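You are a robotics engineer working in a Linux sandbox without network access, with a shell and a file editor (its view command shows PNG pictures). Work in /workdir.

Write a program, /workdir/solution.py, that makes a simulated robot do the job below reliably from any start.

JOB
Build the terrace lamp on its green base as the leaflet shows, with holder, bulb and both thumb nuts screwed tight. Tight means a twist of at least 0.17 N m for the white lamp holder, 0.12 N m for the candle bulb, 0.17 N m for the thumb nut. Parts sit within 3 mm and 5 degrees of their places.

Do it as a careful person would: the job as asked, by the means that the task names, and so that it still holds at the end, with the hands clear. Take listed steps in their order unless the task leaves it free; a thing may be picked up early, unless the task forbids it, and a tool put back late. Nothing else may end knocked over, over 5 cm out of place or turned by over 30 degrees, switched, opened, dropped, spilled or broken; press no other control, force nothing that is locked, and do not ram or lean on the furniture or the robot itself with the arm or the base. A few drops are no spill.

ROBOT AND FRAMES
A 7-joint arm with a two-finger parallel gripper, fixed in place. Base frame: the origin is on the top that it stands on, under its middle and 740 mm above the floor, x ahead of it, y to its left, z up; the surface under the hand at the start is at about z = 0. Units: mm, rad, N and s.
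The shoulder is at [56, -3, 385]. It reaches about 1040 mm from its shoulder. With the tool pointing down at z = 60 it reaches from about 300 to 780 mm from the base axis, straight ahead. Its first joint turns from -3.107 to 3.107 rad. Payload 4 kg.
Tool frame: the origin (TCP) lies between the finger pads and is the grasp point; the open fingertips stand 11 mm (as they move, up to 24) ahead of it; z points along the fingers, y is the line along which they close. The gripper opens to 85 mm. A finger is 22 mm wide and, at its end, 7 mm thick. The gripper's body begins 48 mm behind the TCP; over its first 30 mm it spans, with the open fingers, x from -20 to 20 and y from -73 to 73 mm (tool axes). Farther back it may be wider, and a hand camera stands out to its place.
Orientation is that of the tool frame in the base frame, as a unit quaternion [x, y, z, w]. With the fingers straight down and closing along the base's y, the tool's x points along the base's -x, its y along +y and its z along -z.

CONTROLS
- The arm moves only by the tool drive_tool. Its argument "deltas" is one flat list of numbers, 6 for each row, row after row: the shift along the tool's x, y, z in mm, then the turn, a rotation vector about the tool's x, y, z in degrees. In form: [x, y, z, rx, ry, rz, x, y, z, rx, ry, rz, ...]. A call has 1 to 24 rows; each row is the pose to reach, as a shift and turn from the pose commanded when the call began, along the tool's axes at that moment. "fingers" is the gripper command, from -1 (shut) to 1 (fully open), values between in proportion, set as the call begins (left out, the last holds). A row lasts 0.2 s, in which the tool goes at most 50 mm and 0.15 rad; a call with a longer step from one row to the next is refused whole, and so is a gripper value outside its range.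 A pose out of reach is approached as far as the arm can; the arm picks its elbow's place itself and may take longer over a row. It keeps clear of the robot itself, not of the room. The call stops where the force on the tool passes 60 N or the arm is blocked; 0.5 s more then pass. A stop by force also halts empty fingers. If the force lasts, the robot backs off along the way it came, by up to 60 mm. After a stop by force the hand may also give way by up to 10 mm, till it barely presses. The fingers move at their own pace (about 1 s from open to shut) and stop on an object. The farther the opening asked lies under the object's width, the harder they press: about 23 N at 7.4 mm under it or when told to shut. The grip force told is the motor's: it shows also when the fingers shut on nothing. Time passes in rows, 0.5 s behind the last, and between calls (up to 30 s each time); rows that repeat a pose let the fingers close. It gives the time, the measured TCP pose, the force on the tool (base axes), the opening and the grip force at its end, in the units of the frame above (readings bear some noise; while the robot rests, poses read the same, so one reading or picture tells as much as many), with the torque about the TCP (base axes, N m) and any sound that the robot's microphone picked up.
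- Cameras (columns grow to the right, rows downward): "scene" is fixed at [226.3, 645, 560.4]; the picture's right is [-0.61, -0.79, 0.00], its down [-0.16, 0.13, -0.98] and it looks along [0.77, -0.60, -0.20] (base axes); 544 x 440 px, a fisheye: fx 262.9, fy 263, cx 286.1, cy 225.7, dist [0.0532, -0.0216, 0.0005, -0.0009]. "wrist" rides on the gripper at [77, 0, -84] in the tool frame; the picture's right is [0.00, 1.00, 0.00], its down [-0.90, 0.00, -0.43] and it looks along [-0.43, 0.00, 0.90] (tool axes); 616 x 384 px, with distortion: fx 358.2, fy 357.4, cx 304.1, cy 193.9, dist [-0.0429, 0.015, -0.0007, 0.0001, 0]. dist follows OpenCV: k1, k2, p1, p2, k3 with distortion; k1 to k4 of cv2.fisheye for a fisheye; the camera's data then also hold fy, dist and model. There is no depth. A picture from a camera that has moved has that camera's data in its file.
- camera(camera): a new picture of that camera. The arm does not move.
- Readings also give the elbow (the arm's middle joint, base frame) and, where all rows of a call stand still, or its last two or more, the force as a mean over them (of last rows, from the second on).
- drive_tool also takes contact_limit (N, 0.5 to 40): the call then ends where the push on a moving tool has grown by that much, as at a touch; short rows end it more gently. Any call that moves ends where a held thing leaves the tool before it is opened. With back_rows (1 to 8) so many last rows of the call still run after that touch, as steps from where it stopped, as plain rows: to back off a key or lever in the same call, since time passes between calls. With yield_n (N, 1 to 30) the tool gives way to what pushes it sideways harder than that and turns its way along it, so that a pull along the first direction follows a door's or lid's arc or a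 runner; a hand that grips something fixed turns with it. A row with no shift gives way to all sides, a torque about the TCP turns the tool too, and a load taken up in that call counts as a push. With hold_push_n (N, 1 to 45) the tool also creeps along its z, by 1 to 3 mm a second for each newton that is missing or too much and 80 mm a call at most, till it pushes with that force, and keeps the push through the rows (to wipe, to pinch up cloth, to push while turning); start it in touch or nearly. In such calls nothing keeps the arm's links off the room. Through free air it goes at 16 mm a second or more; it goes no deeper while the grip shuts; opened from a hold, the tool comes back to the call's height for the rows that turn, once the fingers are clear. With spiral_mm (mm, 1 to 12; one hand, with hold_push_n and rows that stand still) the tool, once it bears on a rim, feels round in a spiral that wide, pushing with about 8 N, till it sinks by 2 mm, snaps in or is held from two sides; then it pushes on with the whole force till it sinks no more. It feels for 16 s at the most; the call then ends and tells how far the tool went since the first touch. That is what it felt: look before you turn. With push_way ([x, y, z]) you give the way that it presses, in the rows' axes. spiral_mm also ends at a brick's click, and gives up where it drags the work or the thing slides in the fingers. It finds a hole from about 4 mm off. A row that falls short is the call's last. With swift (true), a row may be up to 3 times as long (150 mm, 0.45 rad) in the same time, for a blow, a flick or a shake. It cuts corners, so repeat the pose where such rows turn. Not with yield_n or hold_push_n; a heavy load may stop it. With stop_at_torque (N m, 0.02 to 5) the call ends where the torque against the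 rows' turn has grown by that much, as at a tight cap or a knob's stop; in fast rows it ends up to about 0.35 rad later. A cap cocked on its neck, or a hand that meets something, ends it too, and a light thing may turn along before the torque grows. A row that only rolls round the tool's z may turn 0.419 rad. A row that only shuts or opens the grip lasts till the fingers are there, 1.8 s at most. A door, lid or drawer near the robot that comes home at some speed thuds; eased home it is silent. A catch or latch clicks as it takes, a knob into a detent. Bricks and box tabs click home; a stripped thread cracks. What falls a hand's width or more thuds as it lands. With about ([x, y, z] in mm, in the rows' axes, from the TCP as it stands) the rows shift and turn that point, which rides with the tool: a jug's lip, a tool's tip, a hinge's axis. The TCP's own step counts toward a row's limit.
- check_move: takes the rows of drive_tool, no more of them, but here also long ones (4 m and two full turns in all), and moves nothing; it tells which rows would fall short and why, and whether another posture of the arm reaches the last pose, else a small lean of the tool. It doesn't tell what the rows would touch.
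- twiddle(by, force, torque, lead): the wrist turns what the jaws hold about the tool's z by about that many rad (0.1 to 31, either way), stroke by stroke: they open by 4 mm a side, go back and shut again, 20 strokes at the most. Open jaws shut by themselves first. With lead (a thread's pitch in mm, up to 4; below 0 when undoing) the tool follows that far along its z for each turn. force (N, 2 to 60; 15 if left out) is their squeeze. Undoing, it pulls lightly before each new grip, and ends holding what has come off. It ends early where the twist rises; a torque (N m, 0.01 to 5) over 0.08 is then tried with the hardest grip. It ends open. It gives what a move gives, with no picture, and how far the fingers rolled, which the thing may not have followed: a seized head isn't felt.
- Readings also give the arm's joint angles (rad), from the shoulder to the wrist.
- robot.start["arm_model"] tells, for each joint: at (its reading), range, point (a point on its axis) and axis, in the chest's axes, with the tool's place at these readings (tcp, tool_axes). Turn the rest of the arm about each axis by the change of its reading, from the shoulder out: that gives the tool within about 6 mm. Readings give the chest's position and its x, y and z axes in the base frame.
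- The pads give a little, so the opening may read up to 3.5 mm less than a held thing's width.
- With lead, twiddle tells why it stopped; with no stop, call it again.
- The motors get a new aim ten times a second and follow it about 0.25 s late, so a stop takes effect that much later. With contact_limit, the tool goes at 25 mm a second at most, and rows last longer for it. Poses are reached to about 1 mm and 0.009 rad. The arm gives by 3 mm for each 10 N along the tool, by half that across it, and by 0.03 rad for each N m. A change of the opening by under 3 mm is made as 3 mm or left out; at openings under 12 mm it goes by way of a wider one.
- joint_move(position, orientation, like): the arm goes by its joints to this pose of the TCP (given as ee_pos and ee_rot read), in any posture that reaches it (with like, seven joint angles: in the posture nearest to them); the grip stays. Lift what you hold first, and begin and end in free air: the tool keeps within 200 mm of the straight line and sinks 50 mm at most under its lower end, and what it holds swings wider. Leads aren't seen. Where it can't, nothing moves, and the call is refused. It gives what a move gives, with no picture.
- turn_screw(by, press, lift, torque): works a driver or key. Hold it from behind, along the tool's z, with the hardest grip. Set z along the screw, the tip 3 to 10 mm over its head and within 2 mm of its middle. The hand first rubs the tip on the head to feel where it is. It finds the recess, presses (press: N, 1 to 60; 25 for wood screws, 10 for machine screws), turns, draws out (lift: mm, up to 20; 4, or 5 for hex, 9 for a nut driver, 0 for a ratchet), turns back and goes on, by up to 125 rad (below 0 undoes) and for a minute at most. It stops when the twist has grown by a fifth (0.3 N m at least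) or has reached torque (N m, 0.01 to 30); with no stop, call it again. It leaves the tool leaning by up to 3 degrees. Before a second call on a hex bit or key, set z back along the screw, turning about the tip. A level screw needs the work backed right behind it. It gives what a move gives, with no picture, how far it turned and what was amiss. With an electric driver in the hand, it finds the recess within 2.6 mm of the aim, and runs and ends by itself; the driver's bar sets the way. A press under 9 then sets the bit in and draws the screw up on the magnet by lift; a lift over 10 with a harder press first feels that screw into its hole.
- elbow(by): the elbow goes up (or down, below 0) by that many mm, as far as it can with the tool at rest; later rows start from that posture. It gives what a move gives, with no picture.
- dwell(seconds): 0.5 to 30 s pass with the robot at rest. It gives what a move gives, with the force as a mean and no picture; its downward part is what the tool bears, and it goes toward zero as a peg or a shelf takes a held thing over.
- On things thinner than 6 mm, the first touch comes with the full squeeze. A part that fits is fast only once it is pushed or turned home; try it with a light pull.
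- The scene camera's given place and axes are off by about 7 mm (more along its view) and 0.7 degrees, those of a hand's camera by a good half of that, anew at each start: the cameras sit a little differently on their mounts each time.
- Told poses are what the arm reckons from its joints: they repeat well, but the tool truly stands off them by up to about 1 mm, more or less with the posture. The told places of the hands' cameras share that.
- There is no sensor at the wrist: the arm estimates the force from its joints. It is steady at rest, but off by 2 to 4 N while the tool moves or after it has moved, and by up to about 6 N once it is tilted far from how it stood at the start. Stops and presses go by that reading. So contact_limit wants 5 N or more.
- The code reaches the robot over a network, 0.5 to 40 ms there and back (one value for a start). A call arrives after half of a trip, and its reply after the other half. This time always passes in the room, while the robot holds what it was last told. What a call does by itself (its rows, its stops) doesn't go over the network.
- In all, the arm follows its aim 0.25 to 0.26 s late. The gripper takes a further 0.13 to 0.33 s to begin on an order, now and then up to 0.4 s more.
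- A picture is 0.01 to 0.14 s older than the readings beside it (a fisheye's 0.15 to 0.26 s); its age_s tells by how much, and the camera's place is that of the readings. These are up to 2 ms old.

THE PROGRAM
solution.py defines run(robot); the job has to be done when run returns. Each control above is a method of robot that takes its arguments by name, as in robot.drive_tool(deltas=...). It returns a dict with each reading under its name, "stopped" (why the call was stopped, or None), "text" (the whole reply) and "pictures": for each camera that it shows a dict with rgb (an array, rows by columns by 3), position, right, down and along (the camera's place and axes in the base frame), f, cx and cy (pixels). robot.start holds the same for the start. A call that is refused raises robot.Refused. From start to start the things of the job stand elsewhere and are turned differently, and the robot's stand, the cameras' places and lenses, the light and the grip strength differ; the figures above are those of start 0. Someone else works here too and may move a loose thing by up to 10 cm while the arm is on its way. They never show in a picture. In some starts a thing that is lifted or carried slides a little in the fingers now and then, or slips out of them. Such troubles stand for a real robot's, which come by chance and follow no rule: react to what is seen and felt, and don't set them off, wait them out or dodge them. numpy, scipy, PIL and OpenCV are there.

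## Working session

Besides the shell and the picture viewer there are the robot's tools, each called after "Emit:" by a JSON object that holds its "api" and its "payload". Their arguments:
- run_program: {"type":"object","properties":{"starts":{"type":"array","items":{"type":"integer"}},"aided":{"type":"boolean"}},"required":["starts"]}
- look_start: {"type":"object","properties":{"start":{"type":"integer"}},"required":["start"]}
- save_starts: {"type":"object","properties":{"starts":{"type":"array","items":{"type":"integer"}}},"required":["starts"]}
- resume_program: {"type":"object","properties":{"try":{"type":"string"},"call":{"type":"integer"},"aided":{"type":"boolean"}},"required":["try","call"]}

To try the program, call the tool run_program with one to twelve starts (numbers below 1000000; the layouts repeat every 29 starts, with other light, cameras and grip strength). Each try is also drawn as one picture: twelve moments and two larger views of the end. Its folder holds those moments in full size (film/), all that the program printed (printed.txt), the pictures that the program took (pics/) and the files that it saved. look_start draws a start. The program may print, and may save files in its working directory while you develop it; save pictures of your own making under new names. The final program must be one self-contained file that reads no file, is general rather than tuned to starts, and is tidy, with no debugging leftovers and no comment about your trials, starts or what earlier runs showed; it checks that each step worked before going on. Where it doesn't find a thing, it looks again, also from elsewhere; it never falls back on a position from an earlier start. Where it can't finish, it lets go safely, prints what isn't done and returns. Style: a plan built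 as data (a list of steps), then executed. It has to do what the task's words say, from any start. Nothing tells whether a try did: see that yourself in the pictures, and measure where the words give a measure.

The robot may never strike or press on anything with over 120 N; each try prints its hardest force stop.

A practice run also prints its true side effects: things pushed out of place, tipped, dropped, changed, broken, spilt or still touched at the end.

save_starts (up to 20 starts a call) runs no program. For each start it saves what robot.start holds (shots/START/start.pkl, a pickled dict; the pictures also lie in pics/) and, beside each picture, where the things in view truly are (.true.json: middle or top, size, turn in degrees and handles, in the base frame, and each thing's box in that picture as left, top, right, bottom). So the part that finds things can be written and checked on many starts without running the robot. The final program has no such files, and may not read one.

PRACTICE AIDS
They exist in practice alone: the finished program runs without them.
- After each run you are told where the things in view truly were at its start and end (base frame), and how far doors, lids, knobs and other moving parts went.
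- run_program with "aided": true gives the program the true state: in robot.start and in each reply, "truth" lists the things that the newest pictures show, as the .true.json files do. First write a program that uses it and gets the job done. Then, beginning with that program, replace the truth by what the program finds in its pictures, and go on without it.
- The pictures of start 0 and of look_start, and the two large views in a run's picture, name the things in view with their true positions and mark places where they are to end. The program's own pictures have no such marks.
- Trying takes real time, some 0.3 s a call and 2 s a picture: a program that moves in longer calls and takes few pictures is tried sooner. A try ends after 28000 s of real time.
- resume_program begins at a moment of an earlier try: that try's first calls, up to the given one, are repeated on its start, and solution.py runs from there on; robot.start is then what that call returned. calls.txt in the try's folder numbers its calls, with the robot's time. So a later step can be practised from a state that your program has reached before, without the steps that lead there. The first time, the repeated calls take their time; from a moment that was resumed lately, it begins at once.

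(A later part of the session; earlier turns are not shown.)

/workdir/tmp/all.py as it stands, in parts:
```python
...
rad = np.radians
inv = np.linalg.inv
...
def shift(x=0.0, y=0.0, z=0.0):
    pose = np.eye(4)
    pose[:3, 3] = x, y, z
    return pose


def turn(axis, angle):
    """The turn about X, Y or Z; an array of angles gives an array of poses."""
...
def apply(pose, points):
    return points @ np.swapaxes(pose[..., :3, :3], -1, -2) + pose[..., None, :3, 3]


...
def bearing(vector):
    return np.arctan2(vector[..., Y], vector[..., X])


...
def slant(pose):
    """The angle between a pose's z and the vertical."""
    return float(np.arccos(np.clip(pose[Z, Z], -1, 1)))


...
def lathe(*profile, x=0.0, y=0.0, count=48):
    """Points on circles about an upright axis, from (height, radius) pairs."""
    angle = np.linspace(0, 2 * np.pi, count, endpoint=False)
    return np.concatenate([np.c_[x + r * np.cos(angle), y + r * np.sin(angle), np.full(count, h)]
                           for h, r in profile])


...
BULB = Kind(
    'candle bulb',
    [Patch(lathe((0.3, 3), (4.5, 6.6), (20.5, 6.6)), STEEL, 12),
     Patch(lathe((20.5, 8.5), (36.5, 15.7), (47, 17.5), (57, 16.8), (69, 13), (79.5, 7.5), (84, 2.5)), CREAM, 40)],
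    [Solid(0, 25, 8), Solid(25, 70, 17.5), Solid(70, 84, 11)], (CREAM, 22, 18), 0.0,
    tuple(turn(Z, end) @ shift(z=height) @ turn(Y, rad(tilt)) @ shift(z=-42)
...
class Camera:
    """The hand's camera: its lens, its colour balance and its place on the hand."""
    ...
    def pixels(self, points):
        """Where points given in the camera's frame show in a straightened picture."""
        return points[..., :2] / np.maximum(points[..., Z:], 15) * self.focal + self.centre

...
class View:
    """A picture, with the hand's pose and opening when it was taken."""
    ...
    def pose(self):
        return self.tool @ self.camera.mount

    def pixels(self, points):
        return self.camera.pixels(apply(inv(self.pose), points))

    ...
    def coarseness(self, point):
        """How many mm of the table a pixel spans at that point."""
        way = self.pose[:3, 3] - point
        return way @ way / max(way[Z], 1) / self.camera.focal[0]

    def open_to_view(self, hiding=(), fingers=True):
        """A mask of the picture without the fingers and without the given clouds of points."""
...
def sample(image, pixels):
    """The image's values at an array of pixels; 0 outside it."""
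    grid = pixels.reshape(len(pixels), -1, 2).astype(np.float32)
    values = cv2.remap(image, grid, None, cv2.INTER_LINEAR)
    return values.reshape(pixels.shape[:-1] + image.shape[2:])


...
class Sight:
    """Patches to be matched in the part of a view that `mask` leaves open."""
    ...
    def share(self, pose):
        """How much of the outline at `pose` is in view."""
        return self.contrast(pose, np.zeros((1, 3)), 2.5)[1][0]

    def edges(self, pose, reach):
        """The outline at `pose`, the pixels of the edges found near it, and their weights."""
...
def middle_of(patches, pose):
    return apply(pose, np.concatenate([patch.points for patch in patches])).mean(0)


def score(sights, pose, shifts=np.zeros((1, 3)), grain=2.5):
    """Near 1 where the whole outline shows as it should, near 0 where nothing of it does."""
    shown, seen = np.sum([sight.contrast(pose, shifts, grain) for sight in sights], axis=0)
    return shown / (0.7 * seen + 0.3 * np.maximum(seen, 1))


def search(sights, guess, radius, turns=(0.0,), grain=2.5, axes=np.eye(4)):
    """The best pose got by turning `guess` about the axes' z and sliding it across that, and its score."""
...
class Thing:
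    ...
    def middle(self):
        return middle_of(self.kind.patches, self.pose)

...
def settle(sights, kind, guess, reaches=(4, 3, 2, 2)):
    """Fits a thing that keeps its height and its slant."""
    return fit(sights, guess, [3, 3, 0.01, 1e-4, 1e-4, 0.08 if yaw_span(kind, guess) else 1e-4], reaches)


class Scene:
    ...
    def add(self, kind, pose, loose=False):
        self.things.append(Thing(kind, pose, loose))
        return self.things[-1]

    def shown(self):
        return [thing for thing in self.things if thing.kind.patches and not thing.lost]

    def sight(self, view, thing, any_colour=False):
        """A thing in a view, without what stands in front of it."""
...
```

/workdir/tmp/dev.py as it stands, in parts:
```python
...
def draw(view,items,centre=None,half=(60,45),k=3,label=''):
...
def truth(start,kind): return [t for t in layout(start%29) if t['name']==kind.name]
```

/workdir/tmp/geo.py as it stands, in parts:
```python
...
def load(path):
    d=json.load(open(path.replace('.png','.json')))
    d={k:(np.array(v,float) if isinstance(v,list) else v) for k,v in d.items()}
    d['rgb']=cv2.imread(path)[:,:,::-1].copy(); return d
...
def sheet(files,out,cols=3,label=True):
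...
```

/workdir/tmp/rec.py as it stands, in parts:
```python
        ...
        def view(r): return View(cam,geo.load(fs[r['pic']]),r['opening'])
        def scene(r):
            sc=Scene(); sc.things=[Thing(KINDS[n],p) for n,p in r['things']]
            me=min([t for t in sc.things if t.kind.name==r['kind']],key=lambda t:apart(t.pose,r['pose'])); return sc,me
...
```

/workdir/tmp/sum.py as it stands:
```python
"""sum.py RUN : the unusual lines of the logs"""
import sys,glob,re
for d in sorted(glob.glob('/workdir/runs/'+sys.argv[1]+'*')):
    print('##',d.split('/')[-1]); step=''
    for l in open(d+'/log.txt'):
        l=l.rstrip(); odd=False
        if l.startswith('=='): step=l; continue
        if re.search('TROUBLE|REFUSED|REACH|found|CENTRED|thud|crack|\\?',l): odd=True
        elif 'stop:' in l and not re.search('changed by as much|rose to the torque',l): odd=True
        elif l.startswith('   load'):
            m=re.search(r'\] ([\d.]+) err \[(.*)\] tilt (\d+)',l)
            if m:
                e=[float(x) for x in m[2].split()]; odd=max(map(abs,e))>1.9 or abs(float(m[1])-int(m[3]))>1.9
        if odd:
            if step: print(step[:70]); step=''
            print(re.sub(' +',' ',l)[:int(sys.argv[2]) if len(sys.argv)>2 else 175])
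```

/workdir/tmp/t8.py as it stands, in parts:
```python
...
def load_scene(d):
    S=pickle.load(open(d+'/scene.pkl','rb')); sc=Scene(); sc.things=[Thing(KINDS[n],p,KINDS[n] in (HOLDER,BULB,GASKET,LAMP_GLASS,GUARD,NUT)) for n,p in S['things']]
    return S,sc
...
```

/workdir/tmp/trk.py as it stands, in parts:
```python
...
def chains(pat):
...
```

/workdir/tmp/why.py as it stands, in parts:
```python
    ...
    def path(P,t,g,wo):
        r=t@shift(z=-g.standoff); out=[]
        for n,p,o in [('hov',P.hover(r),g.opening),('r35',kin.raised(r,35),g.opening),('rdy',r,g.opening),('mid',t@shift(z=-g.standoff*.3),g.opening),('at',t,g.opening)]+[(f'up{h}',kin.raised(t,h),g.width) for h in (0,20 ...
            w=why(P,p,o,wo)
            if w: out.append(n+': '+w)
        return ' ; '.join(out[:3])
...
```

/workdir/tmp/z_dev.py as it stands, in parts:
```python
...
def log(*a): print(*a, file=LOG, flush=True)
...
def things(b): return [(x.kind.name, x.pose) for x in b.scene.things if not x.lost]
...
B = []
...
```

```bash
cd /workdir/tmp; ls ../runs/047_start25/pics | sed -n '3,10p'; cat dev.py t8.py | head -70; head -c 600 ../runs/047_start25/pics/005_wrist.json; python - <<'F'
import pickle
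R=pickle.load(open('/workdir/runs/047_start25/rec.pkl','rb')); print([t for t in R[0]['truth'] if 'bulb' in t['name']] or R[0]['truth'][:1])
F
ls ../runs | awk -F_ '{print $1}' | uniq -c | tail -22 | tr '\n' ' '; ls ../shots | tr '\n' ' '
```

```text
000_wrist.json
000_wrist.png
005_wrist.json
005_wrist.png
010_wrist.json
010_wrist.png
013_wrist.json
013_wrist.png
"""development helpers: load the modules as one namespace, load saved pictures, draw overlays"""
import sys, glob, json, os, time, re
sys.path[:0]=['/workdir/tmp']
import geo
from lay import layout
SRC=sorted(glob.glob('/workdir/tmp/src/*.py'))
exec(compile(''.join(open(f).read() for f in SRC),'/workdir/tmp/all.py','exec'))
open('/workdir/tmp/all.py','w').write(''.join(open(f).read() for f in SRC))
np.set_printoptions(precision=2,suppress=True,linewidth=200)
def load_run(d,opening=85.1):
    fs=sorted(glob.glob(d+'/pics/*wrist.png')); ps=[geo.load(f) for f in fs]
    told=Camera.told_pose(ps[0]); R=turn(Y,np.pi)
    tool=moved_to(R,told[:3,3]-R[:3,:3]@[76.7,0,-85.4])
    cam=Camera(ps[0],tool)
    return cam,[View(cam,p,opening) for p in ps[1:]],fs[1:]
def draw(view,items,centre=None,half=(60,45),k=3,label=''):
    im=np.clip(view.rgb[:,:,::-1]*115,0,255).astype(np.uint8)
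    if centre is None: o=np.zeros(2); size=(int(616*k),int(384*k))
    else: o=view.pixels(np.array([centre]))[0]-half; size=(int(2*half[0]*k),int(2*half[1]*k))
    im=cv2.warpAffine(im,np.array([[k,0,-o[0]*k],[0,k,-o[1]*k]],float),size,flags=cv2.INTER_CUBIC)
    for patches,pose,*mask in items:
        s=Sight(view,patches,mask[0] if mask else view.open_to_view()); ol=s.outline(inv(view.pose)@pose,2)
        px=view.pixels(apply(pose,ol.points)); ok=sample(s.mask,px[None])[0]
        for q,v in zip((px-o)*k,ok):
            if np.abs(q).max()<1e4: cv2.circle(im,(int(q[0]*16),int(q[1]*16)),14,(255,0,255) if v else (255,128,0),-1,cv2.LINE_AA,4)
    cv2.putText(im,label,(4,14),0,.5,(0,255,255),1,cv2.LINE_AA)
    return im
def truth(start,kind): return [t for t in layout(start%29) if t['name']==kind.name]
from dev import *
import pickle
KINDS={k.name:k for k in (STAND,WALL,BASE,LEAFLET,BLOCK,BATTEN,HOLDER,BULB,GASKET,LAMP_GLASS,GUARD,NUT)}
def load_scene(d):
    S=pickle.load(open(d+'/scene.pkl','rb')); sc=Scene(); sc.things=[Thing(KINDS[n],p,KINDS[n] in (HOLDER,BULB,GASKET,LAMP_GLASS,GUARD,NUT)) for n,p in S['things']]
    return S,sc
if __name__=='__main__':
  ims=[]
  for d in sorted(glob.glob('/workdir/runs/034*')):
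    s=int(d.split('start')[1]); cam,views,fs=load_run(d); S,sc=load_scene(d); cam.told_mount=S['told']; cam.mount=S['mount']
    for v,f in zip(views,fs): v.tool=cam.told_pose(geo.load(f))@inv(cam.told_mount)
    print(to_vector(inv(cam.told_mount)@cam.mount)*[1,1,1,57.3,57.3,57.3], to_vector(inv(CAMERA)@cam.mount)*[1,1,1,57.3,57.3,57.3])
    for t in sc.things:
        T=truth(s,t.kind)
        if T and t.loose:
            c=apply(t.pose,np.array([[0,0,42. if t.kind is BULB else 0]]))[0]; print('  ',t.kind.name,min([(c-x['centre'])[:2] for x in T],key=np.linalg.norm))
    for v in views[-7:-4]:
        ims.append(draw(v,[(t.kind.patches,t.pose) for t in sc.shown()]+[(finger_patches(85.1),v.tool,v.open_to_view(fingers=False))],k=1))
  geo.sheet(ims,'/workdir/tmp/a.png',3)
{"position": [533.8, -78.7, 536.9], "right": [-0.1665, -0.986, -0.0037], "down": [-0.9596, 0.1612, 0.2306], "along": [-0.2268, 0.042, -0.973], "f": 358.2, "cx": 304.1, "cy": 193.9, "fy": 357.4, "dist": [-0.0429, 0.015, -0.0007, 0.0001, 0], "model": "radial", "age_s": 0.039}[{'name': 'candle bulb', 'centre': [286.0, 489.0, 18.0], 'size': [35.0, 35.0, 84.0], 'yaw': 85.0, 'tilt': 102, 'foot_top_z': [-8.0, 44.0]}]
      1 026       1 027       1 028       1 029      12 030       3 031       1 032      12 033       2 034       1 035       4 036       4 037       2 038       1 039       1 040       1 041       1 042       1 043       8 044       1 045       1 046       7 047 0 1 10 11 12 13 14 15 16 17 18 19 2 20 21 22 23 24 25 26 27 28 3 4 5 6 7 8 9 
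```

```bash
cd /workdir/tmp; cat > bulb1.py <<'F'
from rec import *
def data():
    out=[]
    for d in sorted(glob.glob('/workdir/runs/0[34]*')):
        if not os.path.exists(d+'/scene.pkl') or len(glob.glob(d+'/pics/*wrist.png'))<12 or not os.path.exists(d+'/log.txt') or 'find the base' not in open(d+'/log.txt').read(): continue
        s=int(d.split('start')[1]); S,sc=load_scene(d)
        fs=sorted(glob.glob(d+'/pics/*wrist.png'))[:12]; ps=[geo.load(f) for f in fs]
        cam=Camera(ps[0],np.eye(4)); cam.told_mount=S['told']; cam.mount=S['mount']
        T=truth(s,BULB); B=[t for t in sc.things if t.kind is BULB]
        if T and B: yield d.split('/')[-1],sc,B[0],T[0],[View(cam,p,85.1) for p in ps[1:]]
if __name__=='__main__':
    ims=[];seen=set()
    for n,sc,b,T,V in data():
        s=int(n.split('start')[1])%29
        print(n,T['yaw'],T.get('tilt'),round(np.degrees(bearing(b.pose[:3,2]))),round(np.degrees(slant(b.pose))),end=' | ')
        if s in seen: continue
        seen.add(s)
        v=min([v for v in V if sc.sight(v,b).share(b.pose)>.8] or V,key=lambda v:v.coarseness(b.middle))
        ims.append(draw(v,[],b.middle,(50,50),2.4,f'{s} {v.coarseness(b.middle):.1f}'))
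    geo.sheet(ims,'/workdir/tmp/a.png',8)
F
python bulb1.py
```

```text
035_start0 -129.0 102 160 101 | 036_start0 -129.0 102 160 102 | 036_start1 -89.0 102 -150 101 | 036_start2 -61.0 101 -99 101 | 036_start3 155.0 102 -147 101 | 037_start12 153.0 102 -146 101 | 037_start13 -6.0 102 -72 101 | 037_start14 -146.0 102 -147 101 | 037_start15 37.0 102 -26 102 | 038_start13 -6.0 102 -72 101 | 038_start16 10.0 101 -57 102 | 044_start17 -123.0 82 148 102 | 044_start18 119.0 102 118 101 | 044_start19 74.0 101 112 102 | 044_start20 58.0 101 20 101 | 044_start21 -80.0 101 -119 101 | 044_start22 140.0 101 179 102 | 044_start23 168.0 102 94 102 | 044_start24 47.0 102 -13 102 | 047_start17 -123.0 82 -33 82 | 047_start18 119.0 102 118 101 | 047_start21 -80.0 101 -119 101 | 047_start25 85.0 102 -96 82 | 047_start26 -103.0 102 2 82 | 047_start27 93.0 101 132 101 | 047_start28 72.0 101 -147 82 | 
```

View /workdir/tmp/a.png

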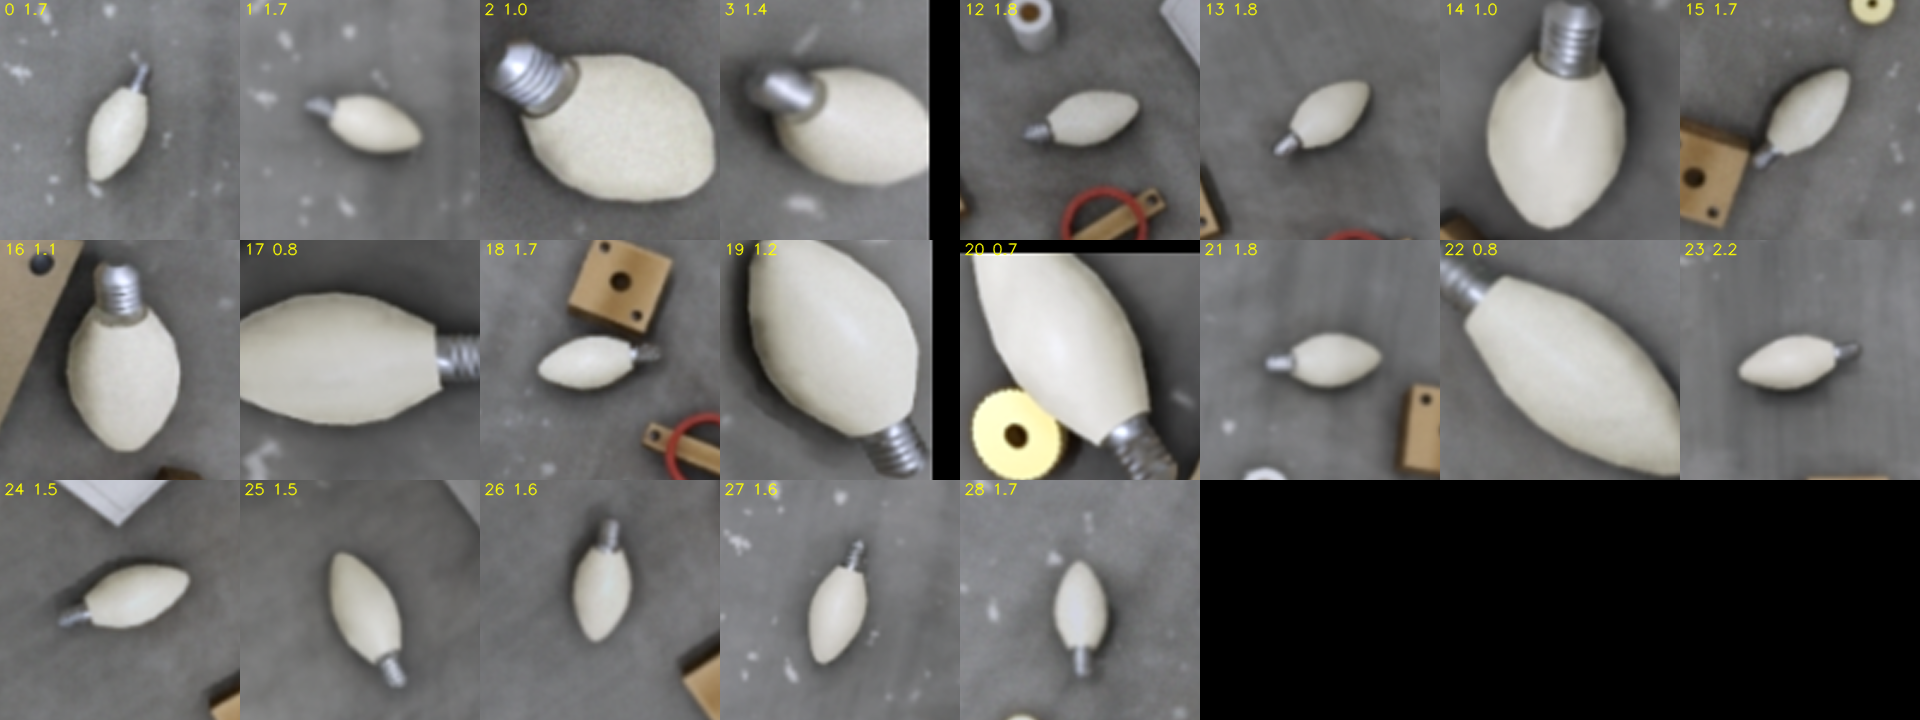

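```bash
cd /workdir/tmp; cat > bulb2.py <<'F'
from bulb1 import *
def misfit(sights,pose):
    a=b=0
    for s in sights:
        cam=inv(s.view.pose)@pose; ol,found,w=s.edges(cam,4)
        m=((s.view.camera.pixels(apply(cam,ol.points))-found)*ol.normals).sum(1)
        a+=(w*np.minimum(np.abs(m),3)).sum(); b+=w.sum()
    return a/max(b,1)
seen=set()
for n,sc,b,T,V in data():
    s=int(n.split('start')[1])
    if s in seen: continue
    seen.add(s); sc.things.remove(b)
    known=[c for t in sc.shown() for c in t.clouds]
    S=[Sight(v,BULB.patches,v.open_to_view(known)) for v in V]; S=[x for x in S if x.share(b.pose)>.5]
    P=[]
    for rest in BULB.rests:
        g=shift(*b.middle[:2])@turn(Z,bearing(b.pose[:3,2]))@rest; g=shift(*(b.middle-middle_of(BULB.patches,g))[:2])@g
        g=search(S[:1],g,14,rad(np.arange(-15,16,7.5)))[0]
        P.append(settle(S,BULB,g))
    err=[np.linalg.norm(apply(p,np.array([[0,0,42.]]))[0]-T['centre'])+abs(np.degrees(slant(p))-T['tilt']) for p in P]; i=int(np.argmin(err)); o=[j for j in range(4) if j!=i]
    def marg(f):
        M=np.array([[f([x],p) for p in P] for x in S]); A=np.array([f(S,p) for p in P])
        return f'{A[i]:.2f} {A[i]-A[o].max():+.2f} {((M[:,i]-M[:,o].max(1))<0).sum()}'
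    anyc=lambda S:[Sight(x.view,x.patches,x.mask,True) for x in S]
    cap=lambda S:[Sight(x.view,x.patches[:1],x.mask,True) for x in S]
    print(s,len(S),f'{err[i]:.1f}','| fine',marg(lambda S,p:score(S,p,grain=.5)[0]),'| any',marg(lambda S,p:score(anyc(S),p,grain=.5)[0]),'| cap',marg(lambda S,p:score(cap(S),p,grain=1.5)[0]),'| mis',marg(lambda S,p:-misfit(S,p)))
F
python bulb2.py
```

```text
0 3 0.8 | fine 0.79 -0.01 2 | any 0.88 +0.02 1 | cap 0.63 +0.07 0 | mis -0.28 +0.26 0
1 3 1.9 | fine 0.76 +0.01 1 | any 0.82 +0.04 0 | cap 0.46 +0.07 1 | mis -0.44 +0.15 1
2 7 1.8 | fine 0.74 +0.01 4 | any 0.88 +0.09 0 | cap 0.74 +0.26 0 | mis -0.53 +0.01 4
3 9 1.5 | fine 0.67 -0.08 7 | any 0.77 -0.00 2 | cap 0.59 +0.12 1 | mis -0.73 -0.08 5
12 3 1.6 | fine 0.78 +0.02 1 | any 0.87 +0.05 0 | cap 0.62 +0.09 0 | mis -0.32 +0.15 1
13 3 1.0 | fine 0.75 +0.01 2 | any 0.88 +0.11 0 | cap 0.71 +0.21 0 | mis -0.37 +0.12 1
14 9 1.0 | fine 0.76 +0.03 2 | any 0.87 +0.08 0 | cap 0.64 +0.19 1 | mis -0.50 +0.14 1
15 4 1.6 | fine 0.84 +0.03 2 | any 0.91 +0.05 1 | cap 0.64 +0.14 1 | mis -0.39 +0.14 1
16 10 1.5 | fine 0.80 +0.09 2 | any 0.89 +0.10 1 | cap 0.69 +0.13 3 | mis -0.52 +0.11 4
17 9 1.4 | fine 0.77 +0.04 3 | any 0.89 +0.11 0 | cap 0.60 +0.13 1 | mis -0.34 +0.45 0
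18 5 1.6 | fine 0.83 +0.06 1 | any 0.93 +0.10 1 | cap 0.62 +0.11 2 | mis -0.37 +0.18 2
19 7 1.0 | fine 0.81 +0.06 4 | any 0.89 +0.08 1 | cap 0.54 +0.09 2 | mis -0.37 +0.24 0
20 9 1.6 | fine 0.79 +0.05 5 | any 0.92 +0.13 2 | cap 0.85 +0.22 0 | mis -0.48 +0.08 3
21 2 2.6 | fine 0.75 -0.00 2 | any 0.87 +0.01 1 | cap 0.62 +0.09 0 | mis -0.29 +0.18 0
22 10 1.4 | fine 0.78 -0.04 7 | any 0.84 -0.01 5 | cap 0.46 -0.06 5 | mis -0.56 +0.06 3
23 2 2.8 | fine 0.80 -0.00 2 | any 0.86 +0.00 1 | cap 0.50 -0.03 2 | mis -0.35 +0.14 1
24 4 2.8 | fine 0.78 +0.01 2 | any 0.89 +0.05 2 | cap 0.59 +0.07 0 | mis -0.52 +0.11 2
25 4 0.8 | fine 0.78 +0.04 2 | any 0.90 +0.10 0 | cap 0.75 +0.26 1 | mis -0.36 +0.03 2
26 4 0.7 | fine 0.76 -0.03 1 | any 0.89 +0.07 0 | cap 0.73 +0.26 0 | mis -0.47 +0.00 2
27 6 1.6 | fine 0.84 +0.04 3 | any 0.89 +0.05 3 | cap 0.52 +0.01 5 | mis -0.26 +0.34 1
28 7 1.5 | fine 0.73 -0.03 4 | any 0.83 +0.05 1 | cap 0.71 +0.24 0 | mis -0.56 -0.01 4
```

```bash
cd /workdir/tmp; sed -i 's/^    print(s,len(S).*$/    OUT.append((s,S,P,i))/; s/^seen=set()/seen=set(); OUT=[]/' bulb2.py; cat > bulb3.py <<'F'
from bulb2 import *
pts=lathe(*[(h,r) for h in range(2,16,2) for r in (2,5)],count=8)
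def sparkle(S,p):
    v=[]
    for x in S:
        px=x.view.pixels(apply(p,pts))[None]; ok=sample(x.mask,px)[0]>0
        if ok.mean()>.8: v.append(sample(x.view.rgb,px)[0][ok].mean(-1).std())
    return np.median(v) if v else np.nan
def bright(S,p):
    v=[]
    for x in S:
        px=x.view.pixels(apply(p,pts))[None]; ok=sample(x.mask,px)[0]>0
        if ok.mean()>.8: v.append(np.median(sample(x.view.rgb,px)[0][ok]@[-1,0,1]))
    return np.median(v) if v else np.nan
for s,S,P,i in OUT:
    o=[i,i^2,i^1,i^3]
    print(s,'sparkle',np.array([sparkle(S,P[j]) for j in o]),'blue',np.array([bright(S,P[j]) for j in o]),'mis',np.array([misfit(S,P[j]) for j in o]),'fine',np.array([score(S,P[j],grain=.5)[0] for j in o]))
F
python bulb3.py
```

```text
0 sparkle [0.21 0.22 0.23 0.14] blue [0.13 0.07 0.   0.02] mis [0.28 0.54 0.85 0.58] fine [0.79 0.8  0.73 0.71]
1 sparkle [0.08 0.24 0.31 0.13] blue [ 0.02  0.04 -0.09 -0.01] mis [0.44 0.76 0.9  0.58] fine [0.76 0.75 0.72 0.74]
2 sparkle [0.38 0.3  0.02 0.22] blue [ 0.17  0.   -0.   -0.01] mis [0.53 0.92 0.94 0.55] fine [0.74 0.61 0.65 0.73]
3 sparkle [0.27 0.19 0.06 0.1 ] blue [0.06 0.01 0.01 0.01] mis [0.73 1.01 1.19 0.65] fine [0.67 0.57 0.53 0.75]
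12 sparkle [0.2  0.25 0.12 0.15] blue [ 0.09  0.01 -0.01 -0.02] mis [0.32 0.58 0.71 0.47] fine [0.78 0.73 0.74 0.76]
13 sparkle [0.31 0.26 0.1  0.1 ] blue [ 0.07  0.03 -0.02 -0.02] mis [0.37 0.73 0.86 0.49] fine [0.75 0.67 0.7  0.73]
14 sparkle [0.2  0.22 0.05 0.21] blue [ 0.08  0.03 -0.01 -0.01] mis [0.5  1.04 1.16 0.64] fine [0.76 0.62 0.58 0.73]
15 sparkle [0.18 0.2  0.24 0.14] blue [ 0.05  0.03 -0.03 -0.02] mis [0.39 0.61 0.81 0.53] fine [0.84 0.81 0.72 0.74]
16 sparkle [0.26 0.25 0.06 0.16] blue [ 0.08  0.01 -0.04 -0.04] mis [0.52 1.02 1.2  0.64] fine [0.8  0.66 0.55 0.71]
17 sparkle [0.22 0.18 0.31 0.17] blue [ 0.08  0.06 -0.02 -0.  ] mis [0.34 0.88 0.88 0.79] fine [0.77 0.69 0.71 0.73]
18 sparkle [0.16 0.36 0.39 0.18] blue [ 0.05 -0.03 -0.03  0.01] mis [0.37 0.78 0.83 0.55] fine [0.83 0.77 0.68 0.72]
19 sparkle [0.25 0.21 0.27 0.15] blue [ 0.06  0.01 -0.03 -0.01] mis [0.37 0.73 0.93 0.61] fine [0.81 0.75 0.67 0.71]
20 sparkle [0.19 0.23 0.03 0.18] blue [ 0.   -0.04  0.01  0.01] mis [0.48 0.91 0.99 0.55] fine [0.79 0.67 0.62 0.74]
21 sparkle [0.22 0.25 0.1  0.11] blue [ 0.1   0.08 -0.    0.  ] mis [0.29 0.46 0.55 0.47] fine [0.75 0.75 0.75 0.74]
22 sparkle [0.23 0.22 0.29  nan] blue [ 0.06  0.   -0.13   nan] mis [0.56 1.05 1.22 0.62] fine [0.78 0.69 0.64 0.82]
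23 sparkle [0.11 0.18 0.28 0.18] blue [ 0.01  0.02 -0.02  0.  ] mis [0.35 0.48 0.8  0.56] fine [0.8  0.8  0.74 0.75]
24 sparkle [0.18 0.21 0.31 0.15] blue [ 0.08  0.08 -0.05 -0.03] mis [0.52 0.65 0.96 0.63] fine [0.78 0.77 0.7  0.74]
25 sparkle [0.28 0.28 0.04 0.11] blue [ 0.09  0.05 -0.02 -0.02] mis [0.36 0.65 0.67 0.39] fine [0.78 0.69 0.66 0.74]
26 sparkle [0.22 0.22 0.04 0.13] blue [0.05 0.01 0.01 0.01] mis [0.47 0.76 0.86 0.47] fine [0.76 0.69 0.69 0.79]
27 sparkle [0.2  0.24 0.24 0.16] blue [0.05 0.   0.   0.01] mis [0.26 0.69 0.93 0.6 ] fine [0.84 0.8  0.67 0.68]
28 sparkle [0.31 0.12 0.05 0.15] blue [ 0.06 -0.    0.02  0.  ] mis [0.56 1.15 1.18 0.55] fine [0.73 0.56 0.54 0.76]
```

```bash
cd /workdir/tmp; python - <<'F'
from trk import *
np.set_printoptions(precision=1,suppress=True,linewidth=220)
C=chains(['035','036','037','038','044','047'])
for c in C:
    k=KINDS[c[0]['kind']]; first=inv(c[0]['tool'])@c[0]['nominal']; E=[]
    for r in c:
        p=r['tool']@first; cen=apply(p,np.array([[0,0,k.solids[-1].high/2]]))[0]; T=[t for t in r['truth'] if t['name']==k.name]
        if T:
            t=min(T,key=lambda t:np.linalg.norm(cen-t['centre'])); E.append((r['pic'],t['centre']-cen,r['tool'][:3,:3].T@(t['centre']-cen),np.degrees(slant(p)),t['tilt']))
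    if len(E)>1 and max(np.linalg.norm(e[2]-E[0][2]) for e in E)>2.6 and np.linalg.norm(E[0][1])<8:
        print(c[0]['run'],k.name[-6:],' '.join(f'p{a}{b}{x:.0f}v{y}' for a,b,_,x,y in E[:5]))
F
```

```text
044_start23 e bulb p30[-0.2  2.8 -1.5]101v101 p31[-1.  -0.7  0.1]0v4 p32[-0.4 -0.1  0.6]0v4 p33[-1.1 -0.5  0.4]0v4 p34[-0.3  0.1  0.6]0v4
047_start21 e bulb p30[ 2.4  1.6 -0.1]102v101 p31[ 1.5 -1.1  0.9]0v1 p32[ 1.3 -0.9  1. ]0v1 p33[ 1.5 -1.4 -0. ]0v1 p34[ 0.9 -0.9  0. ]1v0
047_start27 e bulb p25[-2.3  0.7 -0.2]102v101 p26[-1.  -1.4  5.9]0v6 p27[-1.1 -2.   5.7]0v6 p28[-1.3 -1.6  5.9]0v6 p29[-1.1 -1.4  5.9]0v6
```

```bash
cd /workdir/tmp; python sum.py 047_start27 150 | head -24; python sum.py 047_start18 150 | head -12;  python rec.py 04[47]_start[12][379] "'bulb' in kind and tag=='load' and ((run[-2:]=='27' and pic in (25,26,28,29)) or (run[-2:]=='23' and pic in (30,31,33,34)) or (run[-2:]=='19' and pic in (25,26,28,29)))" 4 "(150,150)"
```

```text
## 047_start27
== set the holder on the base c34 t62.1 cpu31
 load p18 c63 w29.6 [-0. 0. -0.] [0.2 0. 0.4] at [-0.2 0.1 42.4] 0.0 err [0.5 0.5 2.2] tilt 0
== set the bulb in the holder c84 t237.9 cpu32
 load p26 c108 w33.9 [ 0.2 -0.1 -0.2] [-0.9 -0. -0.9] at [ -0.1 -0.9 151. ] 0.3 err [ 0.7 0.7 -3.8] tilt 6
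 load p27 c111 w33.9 [ 0.1 -0.1 -0.1] [-0.1 -0. -0.3] at [ 0.4 0.1 100.5] 0.3 err [ 0.7 1.3 -3.3] tilt 6
 load p28 c114 w33.9 [ 0. -0. -0.] [-0.1 0. -0.1] at [ 0.1 0.3 73.4] 0.3 err [ 0.9 0.9 -3.4] tilt 6
 load p29 c118 w33.9 [ 0. 0. -0.] [ 0.1 -0. 0. ] at [ 0. -0.9 62.4] 0.2 err [ 0.7 0.6 -3.4] tilt 6
 load p30 c121 w33.9 [ 0. 0. -0.] [0.1 0. 0. ] at [ 0.2 0.5 72.5] 0.1 err [ 0.6 0.7 -3.2] tilt 6
 load p31 c125 w33.9 [-0. -0. 0.] [-0.2 0. -0. ] at [-1.9 -2. 60.1] 0.5 err [ 0.6 1.1 -3.7] tilt 5
 load p32 c128 w33.9 [-0. -0. 0.] [0.1 0. 0. ] at [ 1.4 0.6 72.9] 0.5 err [ 1. 0.3 -2.9] tilt 6
 load p33 c132 w33.9 [-0.1 -0. 0.1] [-0.3 0.1 -0. ] at [ 1.7 -0.4 63.6] 0.1 err [ 1.1 0.5 -3.2] tilt 6
 load p34 c135 w33.9 [ 0. 0. -0.] [ 0.2 -0. 0. ] at [ 0.3 -0.4 72.3] 0.0 err [ 1.4 0.5 -3.4] tilt 6
 load p35 c139 w33.9 [ 0. 0. -0.] [-0.1 -0. -0. ] at [-1.7 -0.9 61. ] 0.3 err [ 1.1 1.2 -2.8] tilt 6
 load p36 c142 w33.9 [-0. -0. 0.] [-0. 0. -0.] at [ 0.4 0.3 73. ] 0.0 err [ 0.7 1.1 -2.8] tilt 6
 load p37 c146 w33.9 [ 0. 0. -0.] [ 0. -0. 0.1] at [ 0.3 0.9 63.4] 0.0 err [ 1.5 0.3 -3.4] tilt 6
 load p38 c149 w33.9 [-0. -0.1 0. ] [-0.2 0. -0. ] at [-0.3 -0. 73.4] 0.1 err [ 0.5 0.6 -3.4] tilt 6
 load p39 c153 w33.9 [-0. 0. 0.] [ 0. -0. -0.] at [-1.4 -2. 60.7] 0.6 err [ 1.1 0.4 -3.1] tilt 5
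 TROUBLE the candle bulb does not go down to its place c153 p39 ['mount', 'lower']
== set the bulb in the holder c155 t332.6 cpu34
 load p40 c158 w33.9 [ 0. -0. -0.] [ 0.2 -0. 0.1] at [ 0.4 -0.8 149.4] 0.2 err [ 1.2 1.1 -3.4] tilt 6
 load p41 c161 w33.9 [ 0. -0. -0.] [ 0.1 -0. -0. ] at [ -0.6 0. 100.5] 0.3 err [ 0.7 0.7 -3.2] tilt 6
 load p42 c164 w33.9 [-0. -0. 0.] [-0.1 0. -0. ] at [ 0.5 -0.3 73.1] 0.2 err [ 0.9 0.5 -3.6] tilt 6
 load p43 c168 w33.9 [ 0. 0. -0.] [ 0.2 -0. 0. ] at [-0.7 -0.2 62.1] 0.3 err [ 0.9 0.7 -3.7] tilt 6
## 047_start18
== set the bulb in the holder c82 t231.8 cpu34
 TROUBLE the fingers missed the candle bulb c94 p24 ['mount', 'take', 'lift', 'shut']
== set the bulb in the holder c98 t255.7 cpu36
 load p27 c110 w33.8 [ 0. -0.1 0.1] [0.5 0.2 0.1] at [-231. -0.7 26. ] 101.5 err [-0.9 -0.3 0.9] tilt 82
 load p28 c115 w33.8 [ 0. -0. 0.] [-0.2 0. -0.1] at [-238.3 -191.7 181. ] 101.5 err [-1.3 0. 2. ] tilt 82
 load p32 c134 w34.6 [ 0. 0.1 -0. ] [1.8 0. 0.7] at [-243.2 -193.2 26.4] 101.4 err [-0.5 -0.7 1.5] tilt 82
 REFUSED joint_move it found no way there; nothing moved
 load p33 c142 w34.6 [ 0. -0. -0.1] [ 0. -0.2 0. ] at [ -0.1 0.7 173.6] 0.2 err [-0.5 0.5 -0. ] tilt 20
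 load p34 c145 w34.6 [ 0. -0. -0.1] [-0. -0. -0.1] at [-0.5 0.9 99.5] 0.3 err [-0.4 0.4 -0.1] tilt 21
 load p35 c148 w34.6 [ 0. -0. -0.1] [ 0. -0. -0.1] at [ 0.3 -1.2 72.8] 0.2 err [-1.1 1.1 0.2] tilt 20
 load p36 c152 w34.6 [ 0. -0. -0.1] [ 0.1 -0.1 -0.1] at [ 0.1 0.4 66. ] 0.3 err [-0.8 0.8 0.4] tilt 21Exception ignored on flushing sys.stdout:
BrokenPipeError: [Errno 32] Broken pipe
```

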